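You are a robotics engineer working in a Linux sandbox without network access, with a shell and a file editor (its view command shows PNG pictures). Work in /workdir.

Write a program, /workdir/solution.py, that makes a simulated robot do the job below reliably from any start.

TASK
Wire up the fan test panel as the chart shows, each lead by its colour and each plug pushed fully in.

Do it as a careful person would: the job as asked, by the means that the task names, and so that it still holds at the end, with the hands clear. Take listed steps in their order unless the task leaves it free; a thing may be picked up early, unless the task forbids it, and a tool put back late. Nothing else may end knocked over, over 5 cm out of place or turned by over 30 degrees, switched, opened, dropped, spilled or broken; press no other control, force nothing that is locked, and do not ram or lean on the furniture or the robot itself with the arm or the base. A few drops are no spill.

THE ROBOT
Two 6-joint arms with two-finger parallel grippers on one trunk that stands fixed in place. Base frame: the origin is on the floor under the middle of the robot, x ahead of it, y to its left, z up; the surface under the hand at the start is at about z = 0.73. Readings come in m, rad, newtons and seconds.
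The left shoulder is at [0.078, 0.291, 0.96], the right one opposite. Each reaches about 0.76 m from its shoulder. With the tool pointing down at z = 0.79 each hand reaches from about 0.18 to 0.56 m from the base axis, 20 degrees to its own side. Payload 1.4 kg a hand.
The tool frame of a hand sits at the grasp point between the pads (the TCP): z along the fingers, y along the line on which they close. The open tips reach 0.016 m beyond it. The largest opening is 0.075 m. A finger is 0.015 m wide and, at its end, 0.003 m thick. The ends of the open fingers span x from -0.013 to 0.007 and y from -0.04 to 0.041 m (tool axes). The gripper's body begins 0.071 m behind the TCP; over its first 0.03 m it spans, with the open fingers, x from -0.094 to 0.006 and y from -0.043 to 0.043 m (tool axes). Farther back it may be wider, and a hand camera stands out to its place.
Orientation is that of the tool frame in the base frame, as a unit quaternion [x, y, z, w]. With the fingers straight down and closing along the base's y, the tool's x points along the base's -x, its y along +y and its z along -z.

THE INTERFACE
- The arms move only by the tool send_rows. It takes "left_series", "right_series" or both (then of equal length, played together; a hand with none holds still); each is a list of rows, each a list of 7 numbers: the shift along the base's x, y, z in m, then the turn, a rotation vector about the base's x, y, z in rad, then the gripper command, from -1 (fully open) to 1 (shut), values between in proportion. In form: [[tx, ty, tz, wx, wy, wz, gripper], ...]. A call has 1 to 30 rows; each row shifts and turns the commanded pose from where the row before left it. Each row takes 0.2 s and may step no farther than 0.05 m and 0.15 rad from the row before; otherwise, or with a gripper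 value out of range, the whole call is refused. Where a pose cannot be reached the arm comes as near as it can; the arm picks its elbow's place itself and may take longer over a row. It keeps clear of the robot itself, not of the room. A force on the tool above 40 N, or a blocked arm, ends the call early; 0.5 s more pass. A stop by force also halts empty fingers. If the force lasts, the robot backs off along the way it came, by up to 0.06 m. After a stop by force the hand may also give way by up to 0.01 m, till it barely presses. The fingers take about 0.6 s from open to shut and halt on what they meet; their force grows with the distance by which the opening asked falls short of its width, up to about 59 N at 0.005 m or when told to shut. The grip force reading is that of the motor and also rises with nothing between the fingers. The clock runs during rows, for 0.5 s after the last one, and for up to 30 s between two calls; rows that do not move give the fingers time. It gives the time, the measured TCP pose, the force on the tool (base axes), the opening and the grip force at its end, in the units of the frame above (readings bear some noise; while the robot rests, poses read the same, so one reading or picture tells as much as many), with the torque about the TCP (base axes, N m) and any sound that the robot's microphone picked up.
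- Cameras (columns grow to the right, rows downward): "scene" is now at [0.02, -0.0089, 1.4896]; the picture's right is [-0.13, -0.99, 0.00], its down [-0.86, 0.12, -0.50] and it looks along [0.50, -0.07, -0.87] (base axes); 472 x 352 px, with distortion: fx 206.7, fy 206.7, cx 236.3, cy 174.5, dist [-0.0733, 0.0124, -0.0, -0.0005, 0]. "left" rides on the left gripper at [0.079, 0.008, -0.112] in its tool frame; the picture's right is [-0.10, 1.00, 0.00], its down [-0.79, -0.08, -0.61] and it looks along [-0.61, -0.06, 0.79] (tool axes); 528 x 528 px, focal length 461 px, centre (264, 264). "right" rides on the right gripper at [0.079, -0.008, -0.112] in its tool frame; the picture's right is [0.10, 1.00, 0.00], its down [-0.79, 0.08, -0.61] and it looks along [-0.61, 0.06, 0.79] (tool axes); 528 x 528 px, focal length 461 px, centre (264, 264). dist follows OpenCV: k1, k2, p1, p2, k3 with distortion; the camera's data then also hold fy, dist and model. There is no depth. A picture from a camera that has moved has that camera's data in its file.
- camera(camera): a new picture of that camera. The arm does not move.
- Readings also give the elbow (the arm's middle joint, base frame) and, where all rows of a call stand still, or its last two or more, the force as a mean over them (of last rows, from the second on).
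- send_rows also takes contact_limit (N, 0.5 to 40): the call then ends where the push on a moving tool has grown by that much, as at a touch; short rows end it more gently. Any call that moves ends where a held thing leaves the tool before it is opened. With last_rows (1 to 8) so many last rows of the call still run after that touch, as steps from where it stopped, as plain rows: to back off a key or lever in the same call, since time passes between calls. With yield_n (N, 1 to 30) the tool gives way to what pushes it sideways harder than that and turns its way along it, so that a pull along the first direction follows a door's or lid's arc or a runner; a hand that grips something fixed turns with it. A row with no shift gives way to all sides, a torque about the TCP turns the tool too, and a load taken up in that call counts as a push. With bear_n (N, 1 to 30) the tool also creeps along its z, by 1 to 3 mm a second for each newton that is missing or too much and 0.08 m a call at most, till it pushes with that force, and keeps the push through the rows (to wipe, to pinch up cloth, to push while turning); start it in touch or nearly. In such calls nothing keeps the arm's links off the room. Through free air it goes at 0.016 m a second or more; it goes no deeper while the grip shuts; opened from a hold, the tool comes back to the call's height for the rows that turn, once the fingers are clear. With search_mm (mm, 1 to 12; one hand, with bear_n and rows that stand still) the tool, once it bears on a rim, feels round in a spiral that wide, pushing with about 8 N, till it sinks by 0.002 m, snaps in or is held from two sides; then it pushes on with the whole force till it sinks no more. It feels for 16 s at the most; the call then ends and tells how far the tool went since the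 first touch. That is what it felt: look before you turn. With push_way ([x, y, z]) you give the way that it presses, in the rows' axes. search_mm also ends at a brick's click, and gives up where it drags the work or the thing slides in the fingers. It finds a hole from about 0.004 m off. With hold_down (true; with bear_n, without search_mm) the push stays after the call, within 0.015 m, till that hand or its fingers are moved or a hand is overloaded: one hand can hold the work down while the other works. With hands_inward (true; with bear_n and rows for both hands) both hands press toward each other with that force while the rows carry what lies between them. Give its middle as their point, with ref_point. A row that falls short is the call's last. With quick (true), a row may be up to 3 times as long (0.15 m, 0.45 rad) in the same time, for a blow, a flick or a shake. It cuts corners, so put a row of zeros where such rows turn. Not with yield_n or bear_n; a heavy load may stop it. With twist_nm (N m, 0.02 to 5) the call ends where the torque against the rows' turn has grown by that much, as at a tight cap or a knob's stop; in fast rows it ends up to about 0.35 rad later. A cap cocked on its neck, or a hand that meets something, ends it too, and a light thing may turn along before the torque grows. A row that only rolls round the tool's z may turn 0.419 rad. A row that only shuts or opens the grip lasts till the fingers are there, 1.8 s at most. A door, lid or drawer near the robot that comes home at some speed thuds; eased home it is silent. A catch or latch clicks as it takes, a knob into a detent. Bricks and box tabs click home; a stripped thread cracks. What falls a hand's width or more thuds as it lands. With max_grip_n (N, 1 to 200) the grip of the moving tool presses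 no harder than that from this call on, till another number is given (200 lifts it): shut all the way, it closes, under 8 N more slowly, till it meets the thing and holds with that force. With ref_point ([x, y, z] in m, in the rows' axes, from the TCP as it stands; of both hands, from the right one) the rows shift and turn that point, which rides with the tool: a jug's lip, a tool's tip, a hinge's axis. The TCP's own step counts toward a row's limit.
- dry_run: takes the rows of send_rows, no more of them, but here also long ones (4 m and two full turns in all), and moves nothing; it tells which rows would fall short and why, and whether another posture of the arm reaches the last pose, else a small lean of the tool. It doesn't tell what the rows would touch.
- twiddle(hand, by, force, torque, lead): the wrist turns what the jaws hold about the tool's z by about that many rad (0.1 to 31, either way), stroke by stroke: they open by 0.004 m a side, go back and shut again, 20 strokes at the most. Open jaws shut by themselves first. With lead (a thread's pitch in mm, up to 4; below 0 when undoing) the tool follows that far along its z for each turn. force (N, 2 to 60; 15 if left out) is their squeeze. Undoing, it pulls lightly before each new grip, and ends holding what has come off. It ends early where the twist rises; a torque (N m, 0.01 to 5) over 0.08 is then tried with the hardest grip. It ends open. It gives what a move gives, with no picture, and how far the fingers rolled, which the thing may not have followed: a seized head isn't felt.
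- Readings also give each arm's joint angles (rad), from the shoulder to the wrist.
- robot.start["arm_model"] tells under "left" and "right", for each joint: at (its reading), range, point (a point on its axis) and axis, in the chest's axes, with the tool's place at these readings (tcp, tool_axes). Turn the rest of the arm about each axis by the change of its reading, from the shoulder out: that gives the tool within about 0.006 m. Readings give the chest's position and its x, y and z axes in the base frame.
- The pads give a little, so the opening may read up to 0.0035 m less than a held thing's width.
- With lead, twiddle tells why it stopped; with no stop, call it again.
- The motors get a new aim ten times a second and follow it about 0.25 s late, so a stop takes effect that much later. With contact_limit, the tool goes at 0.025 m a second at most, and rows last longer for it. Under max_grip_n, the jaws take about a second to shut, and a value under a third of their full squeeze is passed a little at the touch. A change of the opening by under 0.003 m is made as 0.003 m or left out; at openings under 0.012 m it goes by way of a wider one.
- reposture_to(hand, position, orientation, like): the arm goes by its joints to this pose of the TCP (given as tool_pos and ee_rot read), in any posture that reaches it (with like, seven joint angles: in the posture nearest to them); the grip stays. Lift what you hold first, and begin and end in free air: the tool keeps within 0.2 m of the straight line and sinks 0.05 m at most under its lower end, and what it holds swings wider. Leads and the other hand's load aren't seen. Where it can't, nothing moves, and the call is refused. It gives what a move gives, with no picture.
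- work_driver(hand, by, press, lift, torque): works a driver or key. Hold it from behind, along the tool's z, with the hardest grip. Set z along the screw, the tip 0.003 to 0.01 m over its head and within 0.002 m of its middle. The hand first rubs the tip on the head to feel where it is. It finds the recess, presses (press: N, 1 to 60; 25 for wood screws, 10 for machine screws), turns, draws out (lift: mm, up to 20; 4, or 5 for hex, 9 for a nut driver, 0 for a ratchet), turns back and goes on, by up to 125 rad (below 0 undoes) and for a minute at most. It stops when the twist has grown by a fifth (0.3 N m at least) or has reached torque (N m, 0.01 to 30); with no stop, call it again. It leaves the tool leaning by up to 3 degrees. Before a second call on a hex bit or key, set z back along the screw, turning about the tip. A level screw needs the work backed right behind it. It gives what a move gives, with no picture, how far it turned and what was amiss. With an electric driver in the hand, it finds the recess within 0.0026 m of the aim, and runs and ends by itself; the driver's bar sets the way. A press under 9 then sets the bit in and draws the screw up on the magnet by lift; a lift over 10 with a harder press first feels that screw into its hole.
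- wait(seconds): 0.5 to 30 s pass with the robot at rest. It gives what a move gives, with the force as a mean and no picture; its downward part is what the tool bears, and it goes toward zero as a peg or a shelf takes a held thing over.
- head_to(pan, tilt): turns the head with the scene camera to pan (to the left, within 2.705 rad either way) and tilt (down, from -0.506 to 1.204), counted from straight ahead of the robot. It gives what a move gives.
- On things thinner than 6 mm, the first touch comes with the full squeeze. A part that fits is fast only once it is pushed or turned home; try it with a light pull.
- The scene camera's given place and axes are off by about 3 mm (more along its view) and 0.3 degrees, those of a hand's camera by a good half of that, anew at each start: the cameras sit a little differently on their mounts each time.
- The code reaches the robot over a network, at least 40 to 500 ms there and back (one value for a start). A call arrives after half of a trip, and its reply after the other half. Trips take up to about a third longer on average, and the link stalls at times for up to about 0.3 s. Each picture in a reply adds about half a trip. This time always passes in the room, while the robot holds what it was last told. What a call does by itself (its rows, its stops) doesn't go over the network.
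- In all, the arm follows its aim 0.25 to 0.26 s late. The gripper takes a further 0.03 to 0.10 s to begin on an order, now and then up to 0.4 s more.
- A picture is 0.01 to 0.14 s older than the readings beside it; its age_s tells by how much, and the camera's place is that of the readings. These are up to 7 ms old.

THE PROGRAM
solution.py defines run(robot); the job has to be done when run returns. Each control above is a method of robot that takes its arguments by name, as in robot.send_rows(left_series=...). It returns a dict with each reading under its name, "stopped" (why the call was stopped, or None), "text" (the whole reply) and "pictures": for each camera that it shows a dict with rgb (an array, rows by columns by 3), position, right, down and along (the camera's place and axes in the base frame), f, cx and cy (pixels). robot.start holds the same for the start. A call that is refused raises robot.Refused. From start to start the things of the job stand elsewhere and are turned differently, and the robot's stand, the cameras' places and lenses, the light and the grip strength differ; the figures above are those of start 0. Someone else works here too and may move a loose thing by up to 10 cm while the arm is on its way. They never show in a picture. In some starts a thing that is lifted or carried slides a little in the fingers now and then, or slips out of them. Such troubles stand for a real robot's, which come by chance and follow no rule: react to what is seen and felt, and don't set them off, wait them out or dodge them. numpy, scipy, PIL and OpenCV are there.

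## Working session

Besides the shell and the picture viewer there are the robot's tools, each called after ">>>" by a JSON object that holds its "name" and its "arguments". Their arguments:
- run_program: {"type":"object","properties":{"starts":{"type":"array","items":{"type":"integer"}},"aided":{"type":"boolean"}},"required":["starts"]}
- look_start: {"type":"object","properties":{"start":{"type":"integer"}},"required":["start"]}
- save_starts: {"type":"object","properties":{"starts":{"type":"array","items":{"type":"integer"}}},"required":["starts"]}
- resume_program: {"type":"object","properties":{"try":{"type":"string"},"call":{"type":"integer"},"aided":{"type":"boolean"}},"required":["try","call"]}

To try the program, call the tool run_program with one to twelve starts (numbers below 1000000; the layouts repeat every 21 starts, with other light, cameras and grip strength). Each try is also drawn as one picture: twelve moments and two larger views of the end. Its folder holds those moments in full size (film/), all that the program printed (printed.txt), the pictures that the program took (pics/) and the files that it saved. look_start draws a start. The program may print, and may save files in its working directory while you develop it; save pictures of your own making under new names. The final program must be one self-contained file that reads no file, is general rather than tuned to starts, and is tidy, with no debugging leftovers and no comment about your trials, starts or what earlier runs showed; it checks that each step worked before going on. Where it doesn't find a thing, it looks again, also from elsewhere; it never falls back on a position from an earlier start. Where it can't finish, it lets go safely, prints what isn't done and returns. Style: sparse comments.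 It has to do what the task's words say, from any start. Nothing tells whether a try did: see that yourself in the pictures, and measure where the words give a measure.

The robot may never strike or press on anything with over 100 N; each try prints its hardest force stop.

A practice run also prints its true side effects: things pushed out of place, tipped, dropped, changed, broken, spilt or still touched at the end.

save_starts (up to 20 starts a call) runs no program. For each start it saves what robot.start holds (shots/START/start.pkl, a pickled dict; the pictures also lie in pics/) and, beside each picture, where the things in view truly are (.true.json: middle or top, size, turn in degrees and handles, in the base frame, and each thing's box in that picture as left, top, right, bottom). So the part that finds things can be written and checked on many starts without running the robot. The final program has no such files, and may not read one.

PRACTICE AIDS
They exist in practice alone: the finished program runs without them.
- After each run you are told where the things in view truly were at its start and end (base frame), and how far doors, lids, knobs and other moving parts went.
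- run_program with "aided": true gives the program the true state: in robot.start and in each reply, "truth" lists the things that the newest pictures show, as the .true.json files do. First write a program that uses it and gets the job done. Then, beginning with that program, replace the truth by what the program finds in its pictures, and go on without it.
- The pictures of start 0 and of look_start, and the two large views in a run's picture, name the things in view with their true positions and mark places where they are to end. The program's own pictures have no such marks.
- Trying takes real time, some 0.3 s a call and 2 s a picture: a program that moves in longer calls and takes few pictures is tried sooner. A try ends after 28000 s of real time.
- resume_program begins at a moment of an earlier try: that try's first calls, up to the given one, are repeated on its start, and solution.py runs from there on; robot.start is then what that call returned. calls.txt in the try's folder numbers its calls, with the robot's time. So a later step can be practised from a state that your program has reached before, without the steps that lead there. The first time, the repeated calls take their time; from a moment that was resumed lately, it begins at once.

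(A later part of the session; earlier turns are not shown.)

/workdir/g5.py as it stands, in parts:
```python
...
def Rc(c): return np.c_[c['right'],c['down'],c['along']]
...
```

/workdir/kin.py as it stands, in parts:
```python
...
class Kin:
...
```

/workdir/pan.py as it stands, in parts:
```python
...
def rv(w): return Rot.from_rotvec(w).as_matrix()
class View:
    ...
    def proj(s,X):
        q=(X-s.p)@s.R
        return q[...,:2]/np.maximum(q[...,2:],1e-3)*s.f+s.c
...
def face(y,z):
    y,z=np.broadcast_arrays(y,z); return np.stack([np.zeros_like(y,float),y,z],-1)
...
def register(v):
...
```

View /workdir/v/a.png

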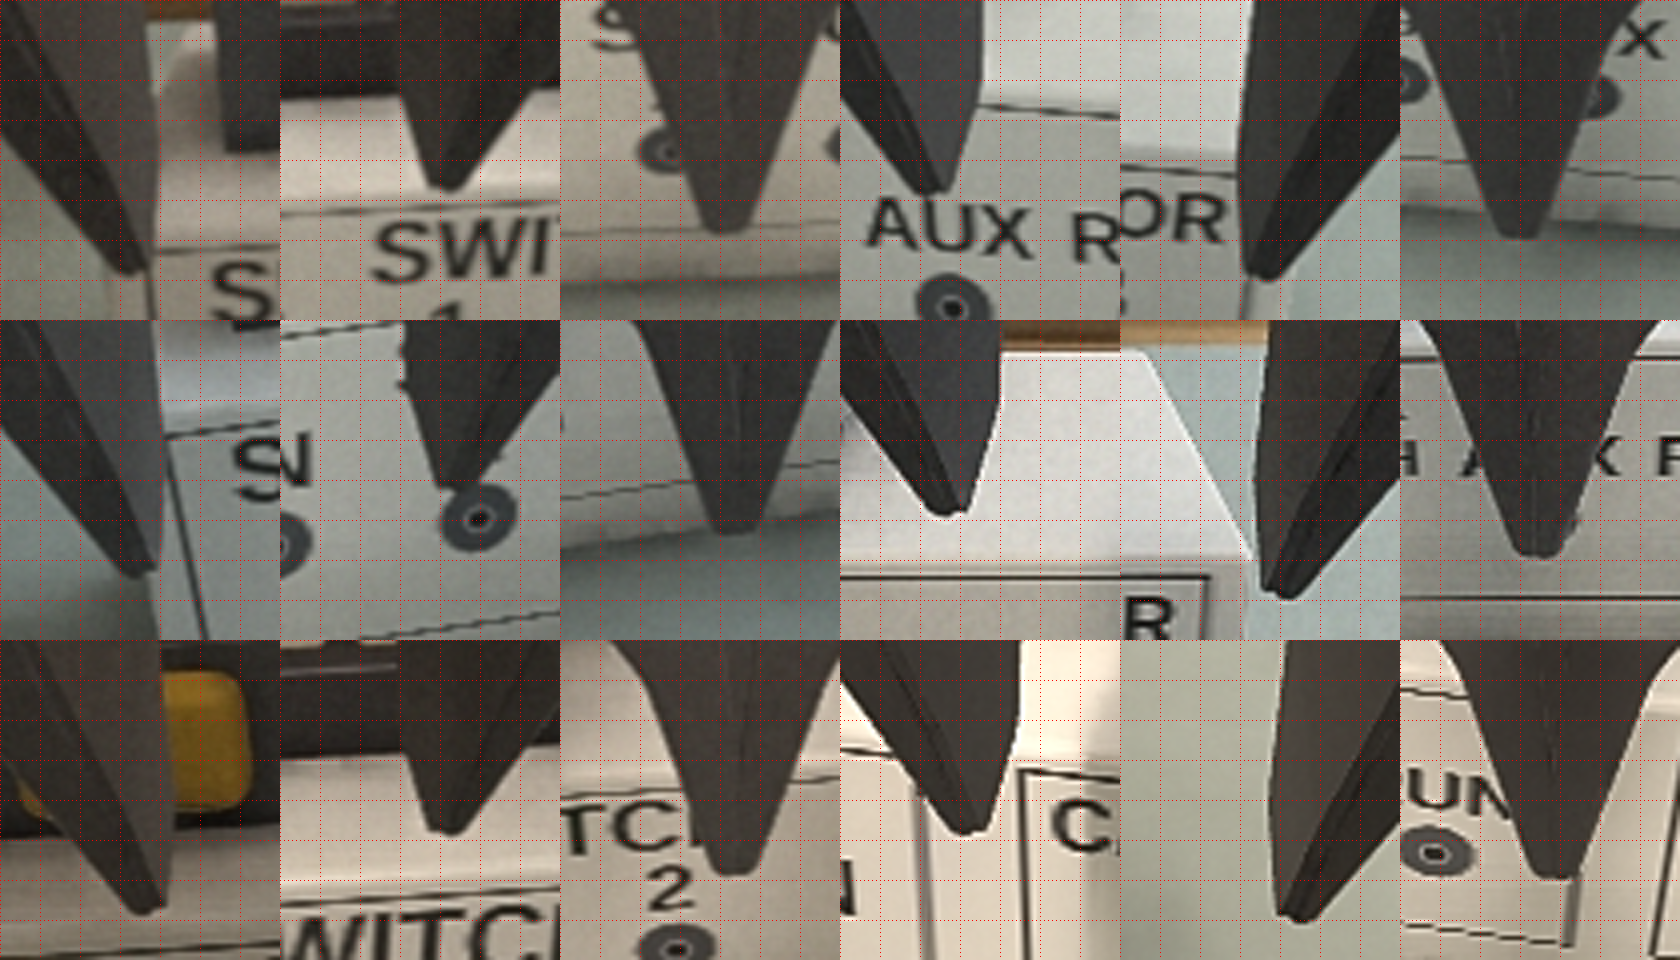

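View /workdir/v/b.png

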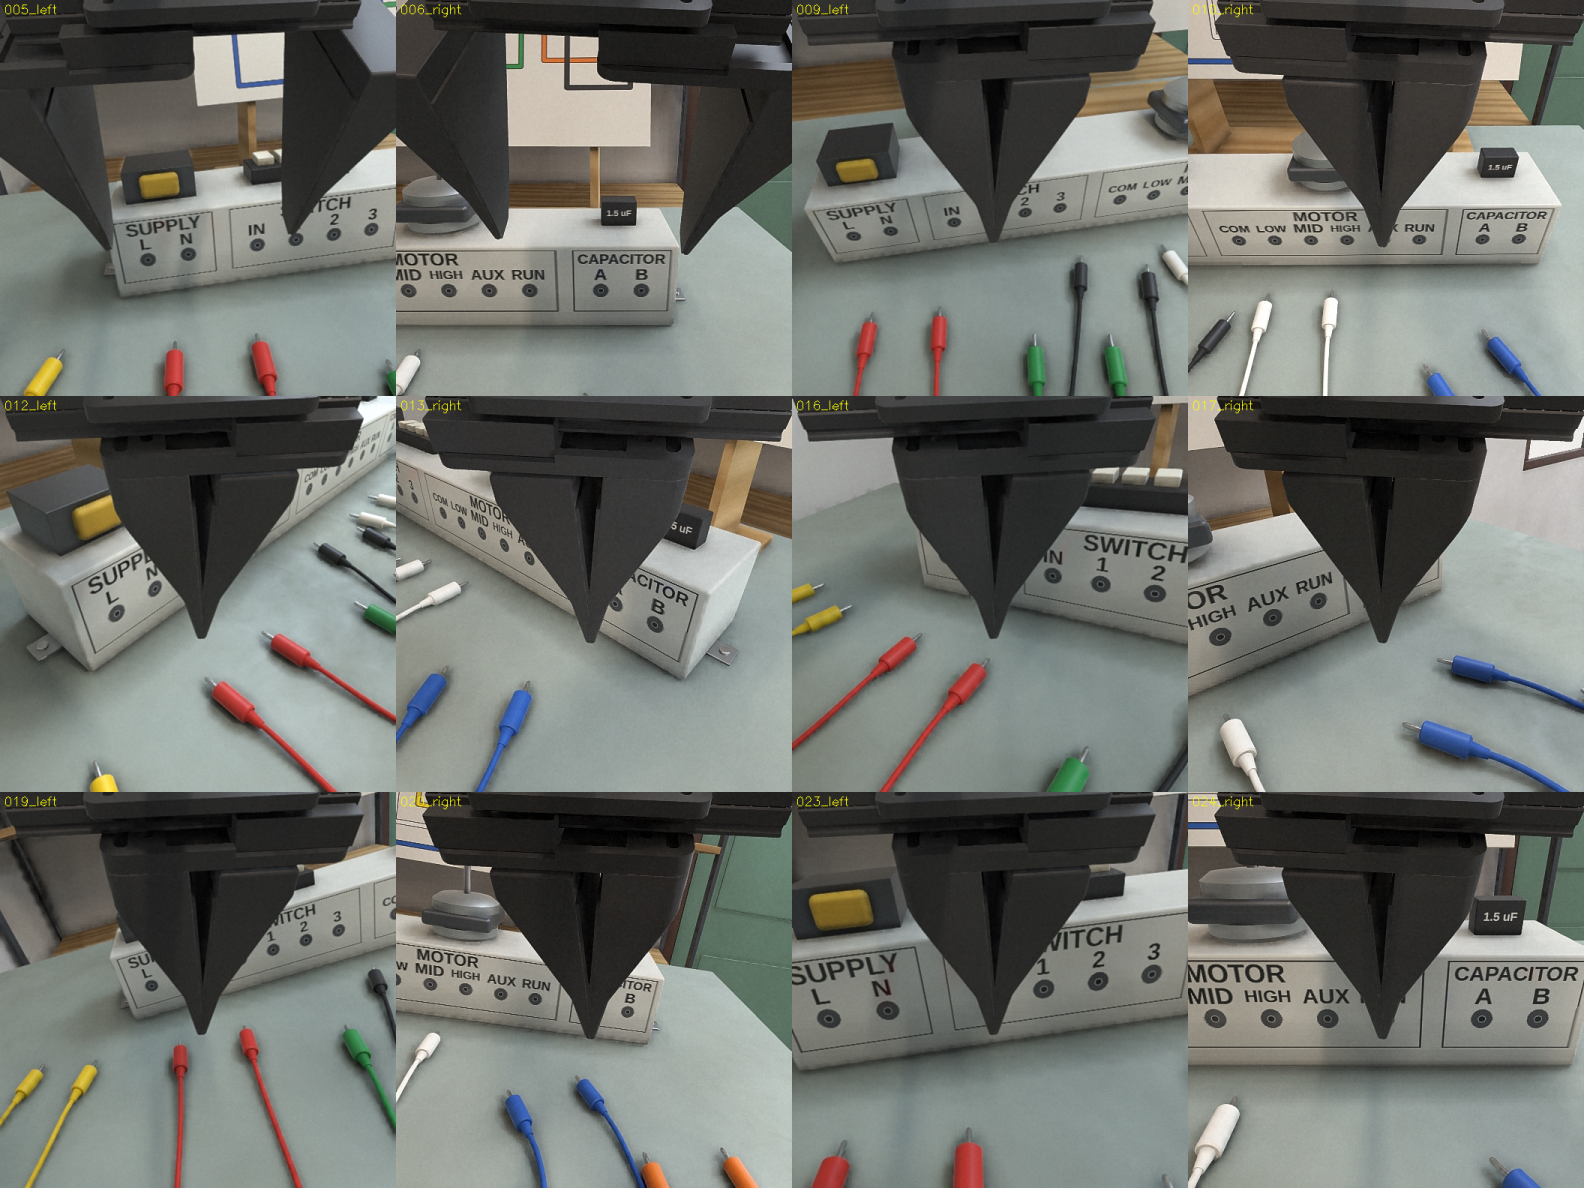

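```bash
cd /workdir; python3 -c "
import cv2,numpy as np
P='runs/003_start0/pics/'
o=[]
for n in ('023','026','028','030'):
    a=cv2.imread(P+n+'_left.png')[::-1,::-1][:360].copy()
    a=(255*(a/255.)**.55).astype(np.uint8)
    a=cv2.resize(a,None,fx=1.6,fy=1.6,interpolation=cv2.INTER_CUBIC)
    for k in range(0,528,50):
        a[::6,int(k*1.6)]=(0,0,255); cv2.putText(a,str(k),(int(k*1.6),570),0,.4,(0,0,255))
        if k<360: a[int(k*1.6),::6]=(0,0,255); cv2.putText(a,str(k),(0,int(k*1.6)),0,.4,(0,0,255))
    o.append(a)
cv2.imwrite('v/a.png',np.vstack([np.hstack(o[:2]),np.hstack(o[2:])]))
"
```

```text
(no output)
```

View /workdir/v/a.png

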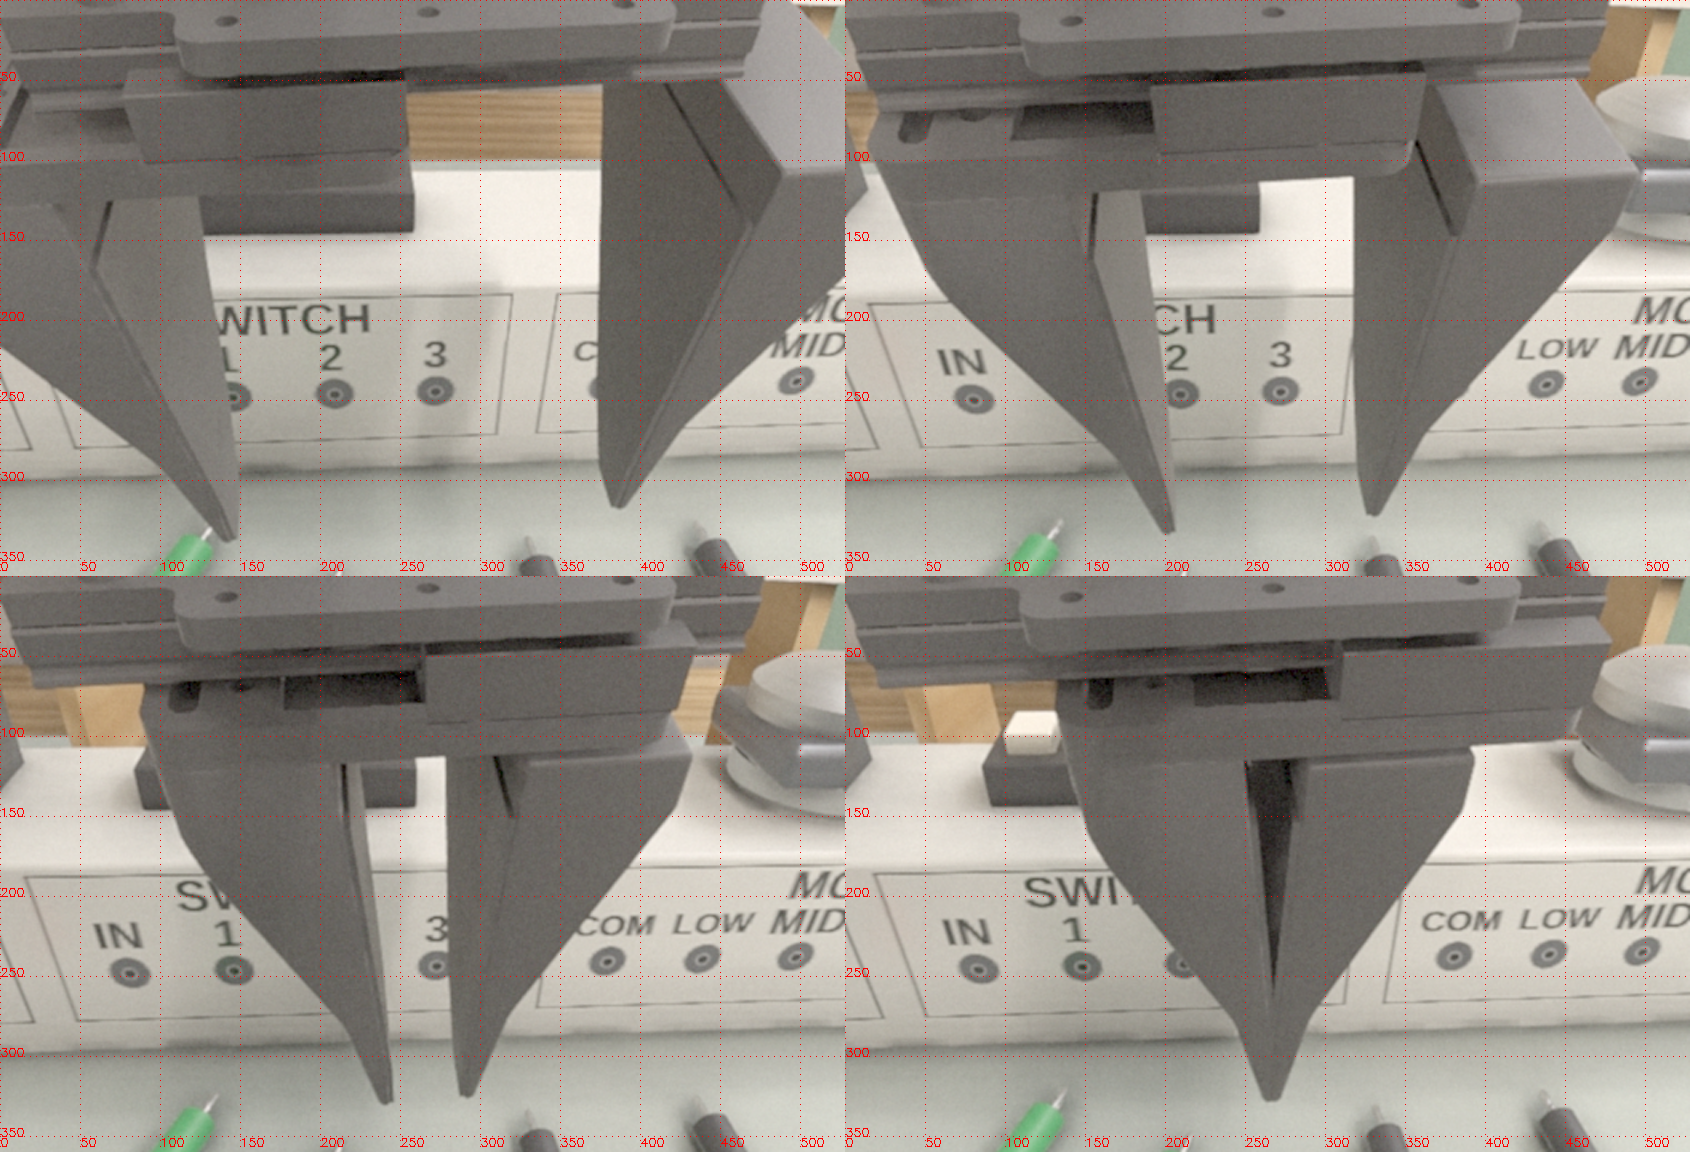

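```bash
cd /workdir; cat > g10.py <<'EOF'
from g5 import *
np.set_printoptions(precision=1)
MR=rv([-0.49619, -0.54785, 1.60146]); MP=np.array([.079,.0078,-.112])
def tri(obs,s):
    def res(X):
        r=[]
        for w,uv in obs.items():
            q=(X+[0,s*w/2000,0]-MP)@MR; p=527-(q[:2]/q[2]*460.7+263.5); r+=list(p-uv)
        return r
    o=least_squares(res,[0,0,0.],x_scale=.001); return o.x*1000,abs(o.fun).max()
L=dict(tipin={75:(148,336),38:(206,331),12.9:(245,329),0:(266,328)},tipout={75:(141,339),38:(199,333),12.9:(238,330),0:(261,328)},
 knee={75:(100,293),38:(170,288),12.9:(216,282),0:(244,279)},sh={38:(52,170),12.9:(113,164),0:(152,160)},top={38:(15,95),12.9:(88,85),0:(133,82)},
 fk={75:(149,308),38:(203,303)},ft={75:(124,123),38:(185,118),12.9:(224,115)},near={75:(58,168),38:(155,160),12.9:(216,154)})
R=dict(tipin={75:(382,316),38:(325,321),12.9:(287,324),0:(267,328)},tipout={75:(390,317),38:(333,322),12.9:(295,325),0:(272,328)},
 knee={75:(424,267),38:(361,271),12.9:(317,274),0:(292,276)},sh={38:(481,143),12.9:(422,146),0:(385,148)},top={38:(497,110),12.9:(432,113),0:(393,115)},
 fk={75:(374,290),38:(320,293),12.9:(284,295)},ft={75:(376,105),38:(318,110),12.9:(279,113)},near={75:(469,140),38:(381,147),12.9:(321,152)})
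for k in L: print(k,tri(L[k],1),tri(R[k],-1))
EOF
python3 g10.py
```

```text
tipin (array([ 4.6, -0.2, 17.9]), np.float64(1.2063085788538501)) (array([ 5.3, -0.5, 16.7]), np.float64(1.6060072168780835))
tipout (array([ 5.8,  1.8, 16.5]), np.float64(1.418519334223106)) (array([ 7.1, -2.3, 14.4]), np.float64(1.4285295659239523))
knee (array([  7.2,   6.4, -12. ]), np.float64(2.0091065350225676)) (array([ 4.5, -7.8, -8.4]), np.float64(1.1760652737457349))
sh (array([  6.1,  23. , -52.7]), np.float64(3.4588887011007614)) (array([  9.6, -22.9, -55.3]), np.float64(2.6633917910457967))
top (array([  6.6,  22.9, -69.6]), np.float64(4.211235781509231)) (array([ 10.8, -22.3, -63.4]), np.float64(2.170036788048492))
fk (array([-9.3,  1.1, 22.4]), np.float64(0.2914817982186264)) (array([-6.7, -1.1, 18.2]), np.float64(1.2366893526464082))
ft (array([-46.7,   1.3, -26. ]), np.float64(1.2501140635567367)) (array([-45.8,  -2.8, -27. ]), np.float64(1.3724483056864756))
near (array([  5. ,   3.4, -52.3]), np.float64(2.0400897613425855)) (array([  5.2,  -4.7, -52.1]), np.float64(1.396709701826012))
```

```bash
cd /workdir; cat > g11.py <<'EOF'
from g6 import *
s=2
log=pickle.load(open(f'runs/004_start{s}/log.pkl','rb'))
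P=[l for l in log if l[0]=='cam' and l[1]!='scene']
O=np.array([.55,-.002,.73]); o=[]
for k,guess in ((6,(.444,.22,-4)),(7,(.42,-.235,20)),(3,(.482,-.101,3))):
    c=P[k][2]['pictures'][P[k][1]]; v=View(c,Rc(c),c['position']-O); register(v)
    a=np.radians(guess[2]); d=np.array([np.cos(a),np.sin(a),0]); n=np.array([-d[1],d[0],0]); c0=np.array([guess[0],guess[1],.7365])-O
    S,T=np.meshgrid(np.arange(-.06,.06,.0001),np.arange(.02,-.02,-.0001))
    uv=v.proj(c0+S[...,None]*d+T[...,None]*n).astype(np.float32)
    im=cv2.remap(c['rgb'],uv[...,0],uv[...,1],cv2.INTER_CUBIC)[:,:,::-1].copy(); im[::8,::50]=0; im[::50,::8]=0
    o.append(im); print(v.p-c0,d)
cv2.imwrite('v/a.png',np.vstack(o))
EOF
python3 g11.py
```

```text
[-0.14 -0.11  0.18] [ 1.   -0.07  0.  ]
[-0.12  0.13  0.18] [0.94 0.34 0.  ]
[-0.21 -0.06  0.3 ] [1.   0.05 0.  ]
```

View /workdir/v/a.png

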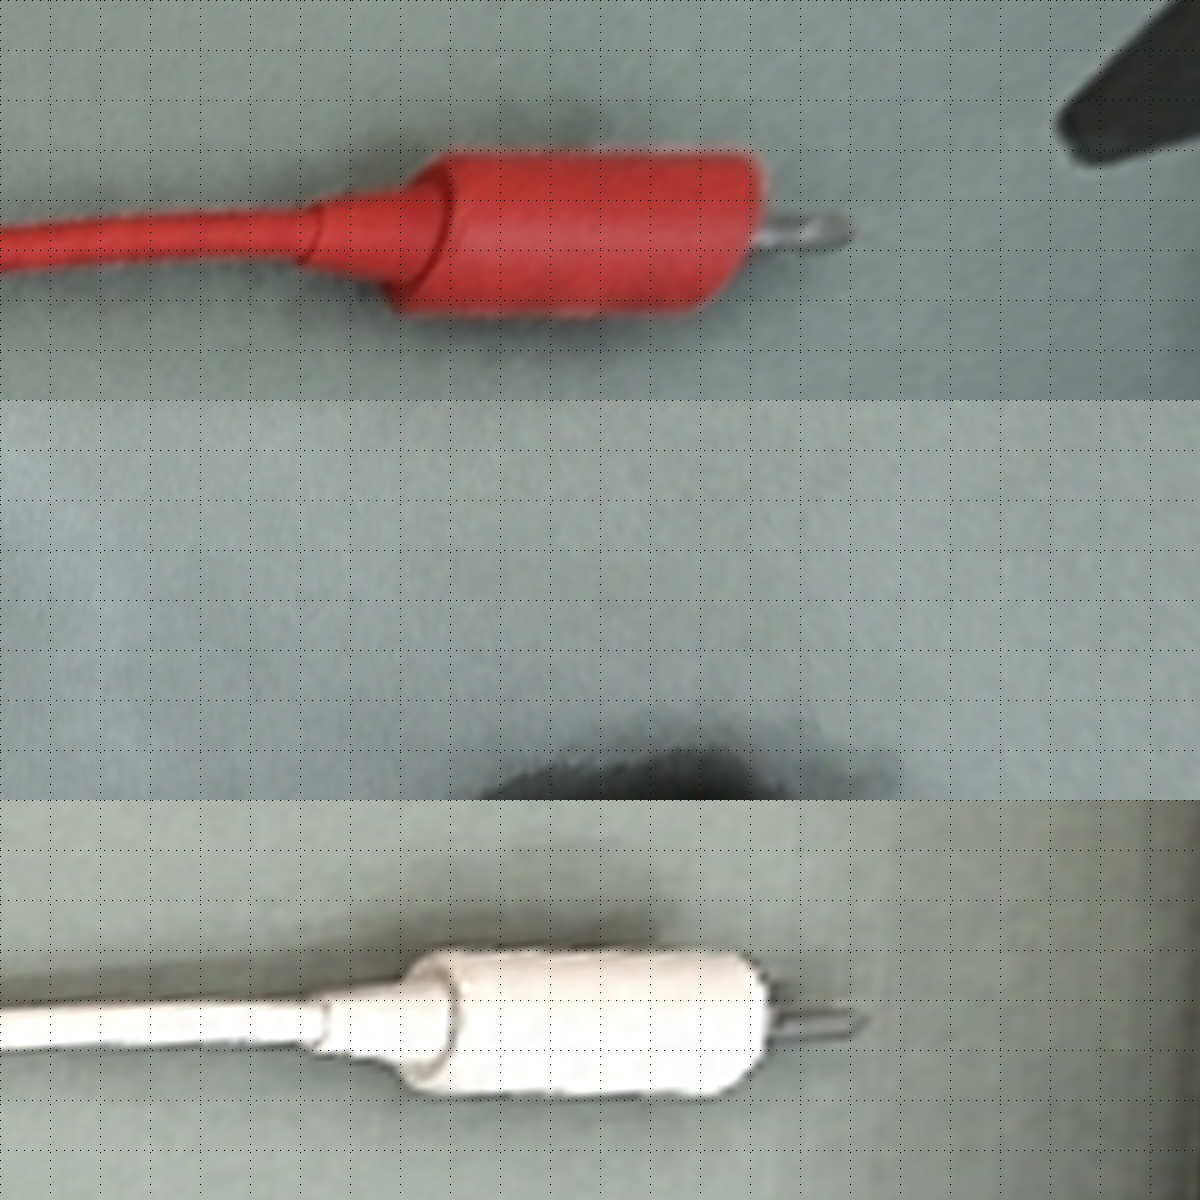

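```bash
cd /workdir; cat > g12.py <<'EOF'
from g5 import *
import json
COL=dict(red=(0,0,255),orange=(0,128,255),yellow=(0,220,220),green=(0,160,0),blue=(255,0,0),black=(0,0,0),white=(200,120,200))
can=np.full((900,1400,3),255,np.uint8)
def feats(rgb,ref):
    L=np.log((rgb+8.)/(ref+8.)); return np.stack([L[...,0]-L[...,1],(L[...,0]+L[...,1])/2-L[...,2],L.mean(-1)],-1)
for s in range(20):
    d=pickle.load(open(f'shots/{s}/start.pkl','rb'))
    for h in ('left','right'):
        im=d['pictures'][h]['rgb']; 
        if d[h+'_tool_pos'][2]<1: continue
        ref=np.median(im[:180].reshape(-1,3),0)
        if h=='left': print(s,ref)
        F=feats(cv2.GaussianBlur(im,(0,0),.8).astype(float),ref)
        T=json.load(open(f'shots/{s}/pics/000_{h}.true.json'))['things']
        for t in T:
            if 'plug' in t['name'] and 'box' in t:
                l,tp,r,b=t['box']; u,v=(l+r)//2,(tp+b)//2
                if min(l,tp)<2 or r>525 or v>195: continue
                for f in F[v-6:v+2:2,u-3:u+4:2].reshape(-1,3):
                    cv2.circle(can,(int(400+f[0]*250),int(450-f[1]*250)),1,COL[t['name'].split()[0]],-1)
                    cv2.circle(can,(int(1100+np.hypot(f[0],f[1])*150),int(450-f[2]*250)),1,COL[t['name'].split()[0]],-1)
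        hsv=cv2.cvtColor(im,cv2.COLOR_RGB2HSV)
        if h=='right':
            m=cv2.erode(((hsv[...,0]>6)&(hsv[...,0]<18)&(hsv[...,1]>150)).astype(np.uint8),np.ones((5,5)))[:195]>0
            for f in F[:195][m][::10]: cv2.circle(can,(int(400+f[0]*250),int(450-f[1]*250)),1,COL['orange'],-1)
        for f in F[:180].reshape(-1,3)[::1500]: cv2.circle(can,(int(400+f[0]*250),int(450-f[1]*250)),1,(150,150,150),-1); cv2.circle(can,(int(1100+np.hypot(f[0],f[1])*150),int(450-f[2]*250)),1,(150,150,150),-1)
can[::125,::5]=0; can[75::125,::5]=(0,0,255); can[::5,25:1000:125]=(0,0,255)
cv2.imwrite('v/a.png',can)
EOF
python3 g12.py | tr '\n' ' '
```

```text
0 [138. 138. 126.] 1 [133. 135. 113.] 2 [119. 127. 120.] 3 [110. 112. 101.] 4 [90. 96. 89.] 5 [108. 105.  93.] 6 [146. 148. 138.] 7 [102. 104.  91.] 8 [120. 118. 101.] 9 [123. 127. 111.] 10 [145. 142. 125.] 11 [132. 133. 121.] 12 [141. 146. 132.] 13 [129. 127. 113.] 14 [129. 131. 120.] 15 [132. 136. 124.] 16 [133. 133. 121.] 17 [120. 120. 107.] 18 [115. 122. 115.] 19 [116. 117. 100.] 
```

View /workdir/v/a.png

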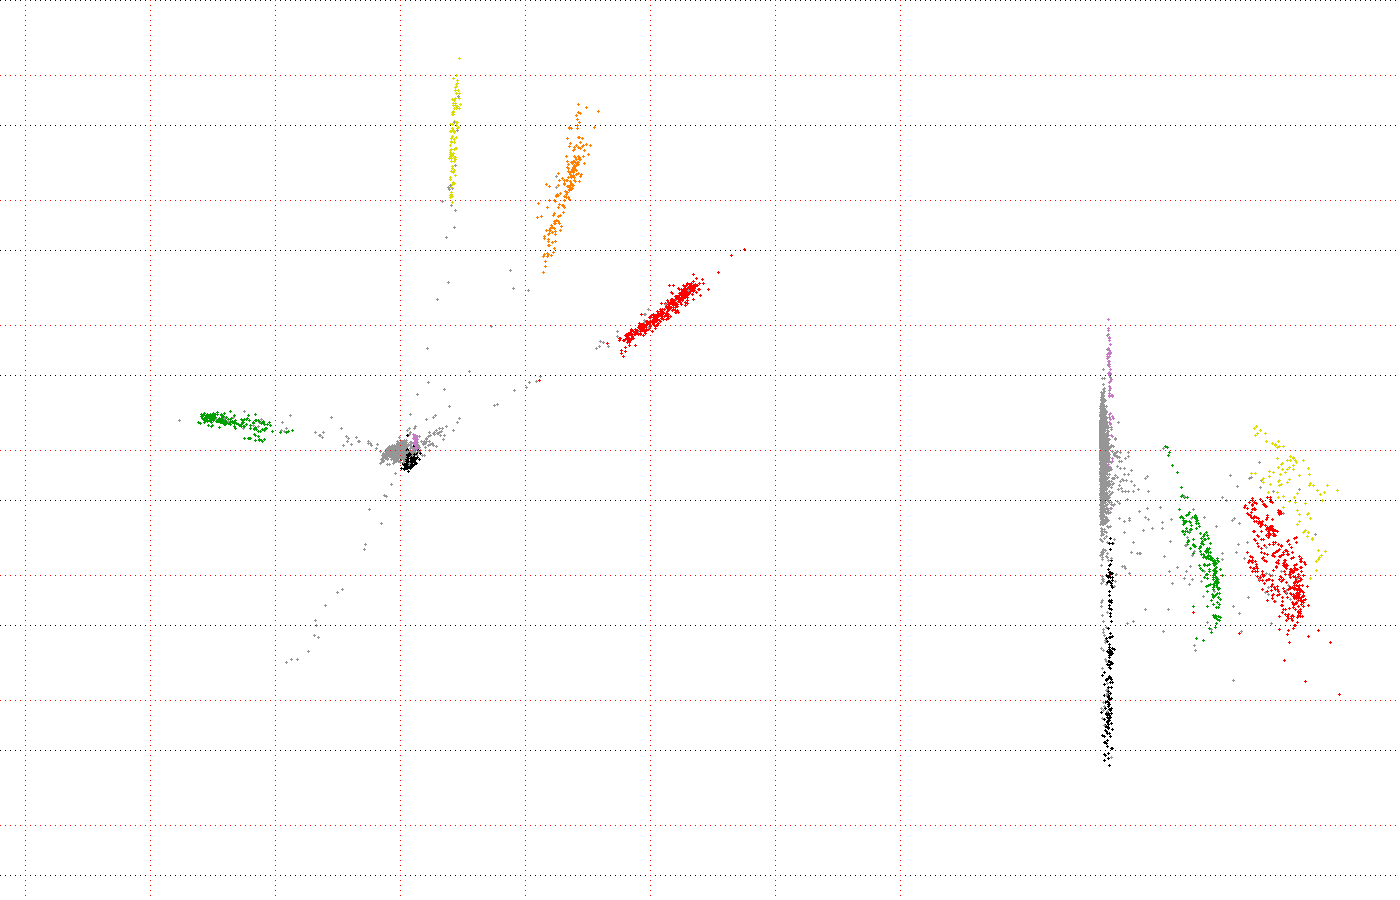

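```bash
cd /workdir; python3 - <<'EOF'
from g5 import *
for h in ('left','right'):
    a=[];b=[]
    for s in range(20):
        d=pickle.load(open(f'shots/{s}/start.pkl','rb')); c=d['pictures'][h]
        k=Kin(d['arm_model'][h],np.array(d['chest position']))
        a.append(k.R.T@(c['position']-d[h+'_tool_pos'])); b.append(k.R.T@Rc(c))
    a=np.array(a); m=Rot.from_matrix(b).mean(); print(h,np.median(a,0)*1000,a.std(0)*1000,np.degrees((Rot.from_matrix(b)*m.inv()).as_rotvec().std(0)),m.as_rotvec().round(5).tolist()); print((a*1000).T)
EOF
```

```text
left [  78.83    8.31 -111.67] [0.83 0.81 0.2 ] [0.03 0.06 0.03] [-0.49642, -0.54776, 1.60167]
[[  78.15   80.17   77.94   78.68   78.72   79.62   79.32   77.81   79.51   80.15   78.01   78.94   78.6    80.37   78.34   78.71   80.02   80.23   79.89   78.45]
 [   8.42    7.54    7.82    6.23    6.88    8.68    6.77    8.23    8.78    8.45    8.29    6.71    8.48    7.39    8.65    6.71    8.73    8.54    8.6     8.34]
 [-111.69 -111.83 -111.62 -111.42 -111.49 -111.52 -111.71 -111.93 -111.15 -111.74 -111.31 -111.54 -112.01 -111.65 -111.75 -111.8  -111.71 -111.69 -111.54 -111.56]]
right [  79.03   -7.61 -112.08] [0.4  0.35 0.18] [0.03 0.06 0.03] [-0.53348, -0.48403, 1.41548]
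[[  78.42   79.63   78.56   79.27   78.92   79.09   79.2    78.4    78.82   79.4    78.43   78.97   78.87   79.47   78.62   79.36   79.3    79.61   79.22   78.58]
 [  -7.67   -7.55   -7.8    -8.19   -8.17   -7.32   -8.17   -7.69   -7.24   -7.28   -7.66   -8.16   -7.55   -7.32   -7.49   -8.3    -7.19   -7.68   -7.41   -7.45]
 [-111.98 -111.96 -112.13 -112.07 -111.99 -112.12 -112.41 -112.41 -112.19 -112.17 -111.85 -111.91 -112.09 -112.2  -112.04 -111.78 -112.13 -111.76 -111.97 -112.3 ]]
```

```bash
mkdir -p /workdir/src; cd /workdir/src; cat > a_base.py <<'EOF'
"""Wires up the fan test panel.

Work is done in the panel's frame: the origin lies on the table under the middle of the
socket face, x points into the panel, y to the left, z up. A plug is given by the middle
of its shoulder (where the pin leaves the barrel) and the direction of its pin.
"""
import itertools

import cv2
import numpy as np
from scipy.ndimage import gaussian_filter, gaussian_filter1d, map_coordinates, maximum_filter
from scipy.spatial.transform import Rotation

TABLE_Z = 0.73
X, Y, Z = np.eye(3)

NAMES = 'L N IN 1 2 3 COM LOW MID HIGH AUX RUN A B'.split()
SOCKET_Y = np.array([305, 265, 195, 155, 115, 75, 5, -35, -75, -115, -155, -195, -265, -305]) / 1000
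SOCKET_Z, SOCKET_R = 0.04, 0.0075
GROUPS = [(0, 1), (2, 5), (6, 11), (12, 13)]
FRAME_SIDE, FRAME_TOP, FRAME_BOTTOM = 0.0266, 0.0831, 0.0162
PANEL_HALF, PANEL_DEPTH, PANEL_HEIGHT = 0.34, 0.11, 0.09

PIN, BARREL, RELIEF, RADIUS = 0.014, 0.030, 0.0115, 0.0065
HUES = {'red': 28, 'orange': 57, 'yellow': 81, 'green': 170, 'blue': 245}
COLOURS = list(HUES) + ['black', 'white']

JOINTS = [0, 1, 3, 4, 5, 6]
STICTION = np.array([5, 12, 11, 8, 5, 6]) / 1000
MOUNT = {'left': ([0.079, 0.0078, -0.1119], [-0.49642, -0.54776, 1.60167]),
         'right': ([0.079, -0.0078, -0.1119], [-0.53348, -0.48403, 1.41548])}
# One shut finger as the hand camera sees it, in tool axes.
FINGER = np.array([[8, 23, -68], [7, 23, -54], [6, 7, -10], [6, 2.1, 16], [5.5, 0.1, 16.5],
                   [-7.5, 1, 19.5], [-46, 1.8, -26], [-60, 2, -62]]) / 1000
FINGER_PAD = np.array([[7, 23, -54], [5.5, 0.1, 16.5], [5, 4, -52], [6, 4, -70]]) / 1000
GAP = 0.075


def turn(w):
    return Rotation.from_rotvec(w).as_matrix()


def rotvec(R):
    return Rotation.from_matrix(R).as_rotvec()


def unit(v):
    return v / np.linalg.norm(v, axis=-1, keepdims=True)


def norm(v):
    return float(np.linalg.norm(v))


def wrap(a):
    return (a + np.pi) % (2 * np.pi) - np.pi


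def heading(yaw):
    return np.array([np.cos(yaw), np.sin(yaw), 0.0])


def attitude(yaw, pitch):
    """Tool axes with the fingers leaning forward from straight down by pitch."""
    return turn(Z * yaw) @ turn(-Y * pitch) @ np.diag([-1.0, 1.0, -1.0])


def on_face(y, z):
    y, z = np.broadcast_arrays(y, z)
    return np.stack([np.zeros(y.shape), y, z], -1)


def socket(k):
    return np.array([0.0, SOCKET_Y[k], SOCKET_Z])


def robust_fit(residuals, noise, prior, steps=6):
    """Gauss-Newton with Cauchy weights about a zero-mean prior. Gives mean, covariance, weights."""
    x, info = np.zeros(len(prior)), np.linalg.inv(prior)
    r = residuals(x)
    jac = np.stack([(residuals(e * 1e-5) - r) / 1e-5 for e in np.eye(len(x))], 1)
    for step in range(steps):
        scale = 2 * noise * max(1.0, 2.0 ** (steps - 3 - step))
        w = 1 / (1 + (r / scale) ** 2)
        hess = info + jac.T @ (jac * (w / noise ** 2)[:, None])
        x = x - np.linalg.solve(hess, info @ x + jac.T @ (w * r / noise ** 2))
        r = residuals(x)
    return x, np.linalg.inv(hess), w


class Chain:
    """Kinematics of one arm in the base frame."""

    def __init__(self, model, chest):
        self.at = np.array(model['at'])[JOINTS]
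        self.range = np.array(model['range'])[JOINTS]
        self.points = np.array(model['point'])[JOINTS] + chest
        self.axes = unit(np.array(model['axis'])[JOINTS])
        self.skews = [np.cross(np.eye(3), a) for a in self.axes]
        self.tcp = np.array(model['tcp']) + chest
        self.tool = Rotation.from_matrix(np.array(model['tool_axes']).T).as_matrix()

    def forward(self, q):
        """Tool position, axes, Jacobian and the joints' places."""
        R, t, axes, points = np.eye(3), np.zeros(3), [], []
        for a, p, k, angle in zip(self.axes, self.points, self.skews, q - self.at):
            axes.append(R @ a)
            points.append(R @ p + t)
            R = R @ (np.eye(3) + np.sin(angle) * k + (1 - np.cos(angle)) * k @ k)
            t = points[-1] - R @ p
        tcp, axes, points = R @ self.tcp + t, np.array(axes), np.array(points)
        return tcp, R @ self.tool, np.r_[np.cross(axes, tcp - points).T, axes.T], points

    def inverse(self, p, R, q):
        """Joint angles near q that give the pose, or None."""
        for _ in range(30):
            tcp, tool, jac, _ = self.forward(q)
            error = np.r_[p - tcp, rotvec(R @ tool.T)]
            if np.abs(error).max() < 1e-5:
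                return q
            step = np.linalg.solve(jac.T @ jac + 1e-4 * np.eye(6), jac.T @ error)
            q = q + step * min(1.0, 0.5 / np.abs(step).max())
        return None

    def load(self, q):
        """Rough torque of the arm's own weight on each joint."""
        tcp, tool, jac, at = self.forward(q)
        parts = [((at[1] + at[2]) / 2, 1.2, 2), ((at[2] + at[3]) / 2, 1.0, 3), (at[4], 0.6, 4),
                 (tcp - tool @ [0.044, 0, 0.11], 0.8, 6)]
        torque = np.zeros(6)
        for centre, mass, n in parts:
            torque[:n] += (jac[3:, :n].T * np.cross(centre - at[:n], -9.8 * mass * Z)).sum(1)
        return torque


class Calibration:
    """Kalman filter for where the hands truly are, fed by what they see of the panel.

    State: the panel's place and yaw, then for each arm its joint offsets, its sag, its
    backlash and a short-lived rest of the pose error.
    """
    SIZE = 17
    REST = np.array([0.0008] * 3 + [0.0025] * 3)

    def __init__(self, chains, origin, yaw):
        self.first = {side: 4 + self.SIZE * k for k, side in enumerate(chains)}
        self.chains = chains
        self.x = np.zeros(4 + 2 * self.SIZE)
        self.x[:4] = *origin, yaw
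        self.cov = np.zeros((len(self.x),) * 2)
        self.cov[:4, :4] = np.diag([0.006, 0.004, 0.002, 0.01]) ** 2
        self.seen_at = {side: chain.at for side, chain in chains.items()}
        for side, k in self.first.items():
            jac = chains[side].forward(chains[side].at)[2][:3]
            info = np.diag(np.radians([1.5, 1.5, 2, 3, 3, 3]) ** -2) + jac.T @ jac / 0.01 ** 2
            self.cov[k:k + 6, k:k + 6] = np.linalg.inv(info)
            rest = np.r_[0.001, 0.003, 0.003, 0.0015, 0.002, self.REST]
            self.cov[k + 6:k + self.SIZE, k + 6:k + self.SIZE] = np.diag(rest ** 2)
            self.x[k + 9:k + 11] = -0.0025

    def to_panel(self, p, R):
        W = turn(-Z * self.x[3])
        return W @ (p - self.x[:3]), W @ R

    def to_base(self, p, R):
        W = turn(Z * self.x[3])
        return W @ p + self.x[:3], W @ R

    def _terms(self, side, q, lag):
        terms = np.c_[np.eye(6), np.zeros((6, 5))]
        terms[[1, 2, 3], [6, 7, 8]] = (self.chains[side].load(q) - [0, 6, 4, 0, 0, 0])[1:4]
        terms[[0, 1], [9, 10]] = np.clip(lag[:2] / STICTION[:2], -1, 1)
        return terms

    def _memory(self, side, q):
        return np.exp(-norm(q - self.seen_at[side]) / 0.5)

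    def pose(self, side, q, lag):
        k = self.first[side]
        own = self.x[k:k + self.SIZE]
        p, R = self.to_panel(*self.chains[side].forward(q + self._terms(side, q, lag) @ own[:11])[:2])
        rest = own[11:] * self._memory(side, q)
        return p + rest[:3], turn(rest[3:]) @ R

    def joints(self, side, p, R, seed, lag):
        """The readings at which the tool is truly at this pose, or None."""
        k = self.first[side]
        own, q = self.x[k:k + self.SIZE], seed
        for _ in range(2):
            rest = own[11:] * self._memory(side, q)
            true = self.chains[side].inverse(*self.to_base(p - rest[:3], turn(-rest[3:]) @ R), q)
            if true is None:
                return None
            q = true - self._terms(side, true, lag) @ own[:11]
        return q

    def expect(self, side, q, lag):
        """Moves the filter on to these readings and gives the covariance of the tool's pose."""
        k = self.first[side]
        rest = slice(k + 11, k + self.SIZE)
        keep = min(self._memory(side, q), 0.95)
        self.x[rest] *= keep
        self.cov[rest] *= keep
        self.cov[:, rest] *= keep
        self.cov[rest, rest] += np.diag(self.REST ** 2) * (1 - keep ** 2)
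        self.seen_at[side] = q
        terms, W = self._terms(side, q, lag), turn(-Z * self.x[3])
        jac = self.chains[side].forward(q + terms @ self.x[k:k + 11])[2]
        self.jac = np.zeros((6, len(self.x)))
        self.jac[:3, :3] = -W
        self.jac[:, 3] = -np.r_[np.cross(Z, self.pose(side, q, lag)[0]), Z]
        self.jac[:, k:k + 11] = np.r_[W @ jac[:3], W @ jac[3:]] @ terms
        self.jac[:, rest] = np.eye(6)
        return self.jac @ self.cov @ self.jac.T

    def update(self, shift, cov):
        """Takes in the corrected pose (as a shift from the expected one) and its covariance."""
        prior = self.jac @ self.cov @ self.jac.T
        gain = self.cov @ self.jac.T @ np.linalg.inv(prior)
        self.x = self.x + gain @ shift
        self.cov = self.cov - gain @ (prior - cov) @ gain.T
        self.cov = (self.cov + self.cov.T) / 2


class View:
    """A picture with its camera's pose."""

    def __init__(self, picture, p=None, R=None):
        self.rgb = picture['rgb'].astype(np.float32)
        self.grey = self.rgb.mean(2)
        self.f = np.array([picture['f'], picture.get('fy', picture['f'])])
        self.centre = np.array([picture['cx'], picture['cy']]) - 0.5
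        self.dist = picture.get('dist')
        self.p = np.array(picture['position']) if p is None else p
        self.R = np.c_[picture['right'], picture['down'], picture['along']] if R is None else R
        self.free = np.ones(self.grey.shape, np.float32)
        self.tool = None
        self.registered = False
        self.evidence = None

    def project(self, points):
        local = (points - self.p) @ self.R
        uv = local[..., :2] / np.maximum(local[..., 2:], 1e-3)
        if self.dist is not None:
            r2 = np.minimum((uv ** 2).sum(-1, keepdims=True), 9.0)
            uv = uv * (1 + self.dist[0] * r2 + self.dist[1] * r2 ** 2)
        return uv * self.f + self.centre

    def at(self, uv, image, outside=0.0):
        if image.ndim == 3:
            return np.stack([self.at(uv, image[..., c], outside) for c in range(image.shape[2])], -1)
        return map_coordinates(image, [uv[..., 1], uv[..., 0]], order=1, cval=outside)

    def sample(self, points):
        """Grey values at these points; NaN where they are hidden or out of the picture."""
        uv = self.project(points)
        return np.where(self.at(uv, self.free) > 0.99, self.at(uv, self.grey), np.nan)

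    def warp(self, points, image):
        uv = np.clip(self.project(points), -9, 9999).astype(np.float32)
        return cv2.remap(image, uv[..., 0], uv[..., 1], cv2.INTER_LINEAR)

    def hit(self, uv, axis, level):
        """Where the rays through these pixels meet a plane square to that axis."""
        rays = np.concatenate([(uv - self.centre) / self.f, np.ones(uv.shape[:-1] + (1,))], -1) @ self.R.T
        return self.p + rays * ((level - self.p[axis]) / rays[..., axis])[..., None]

    def moved(self, shift):
        """Camera pose after a shift and turn about the tool's point."""
        R = turn(shift[3:])
        return self.tool[0] + shift[:3] + R @ (self.p - self.tool[0]), R @ self.R

    def move(self, shift):
        self.p, self.R = self.moved(shift)
        self.tool = self.tool[0] + shift[:3], turn(shift[3:]) @ self.tool[1]

    def mask_fingers(self, width):
        hidden = np.zeros(self.grey.shape, np.uint8)
        for sign, outline in itertools.product((-1, 1), (FINGER, FINGER_PAD)):
            points = (outline + Y * width / 2) * [1, sign, 1]
            uv = self.project(self.tool[0] + points @ self.tool[1].T)
            cv2.fillPoly(hidden, [np.round(uv * 8).astype(np.int32)], 1, shift=3)
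        self.fingers = hidden.copy()
        hidden[int(0.745 * len(hidden)):] = 1
        self.free = 1 - cv2.dilate(hidden, np.ones((7, 7), np.uint8)).astype(np.float32)


EOF
cat > b_panel.py <<'EOF'
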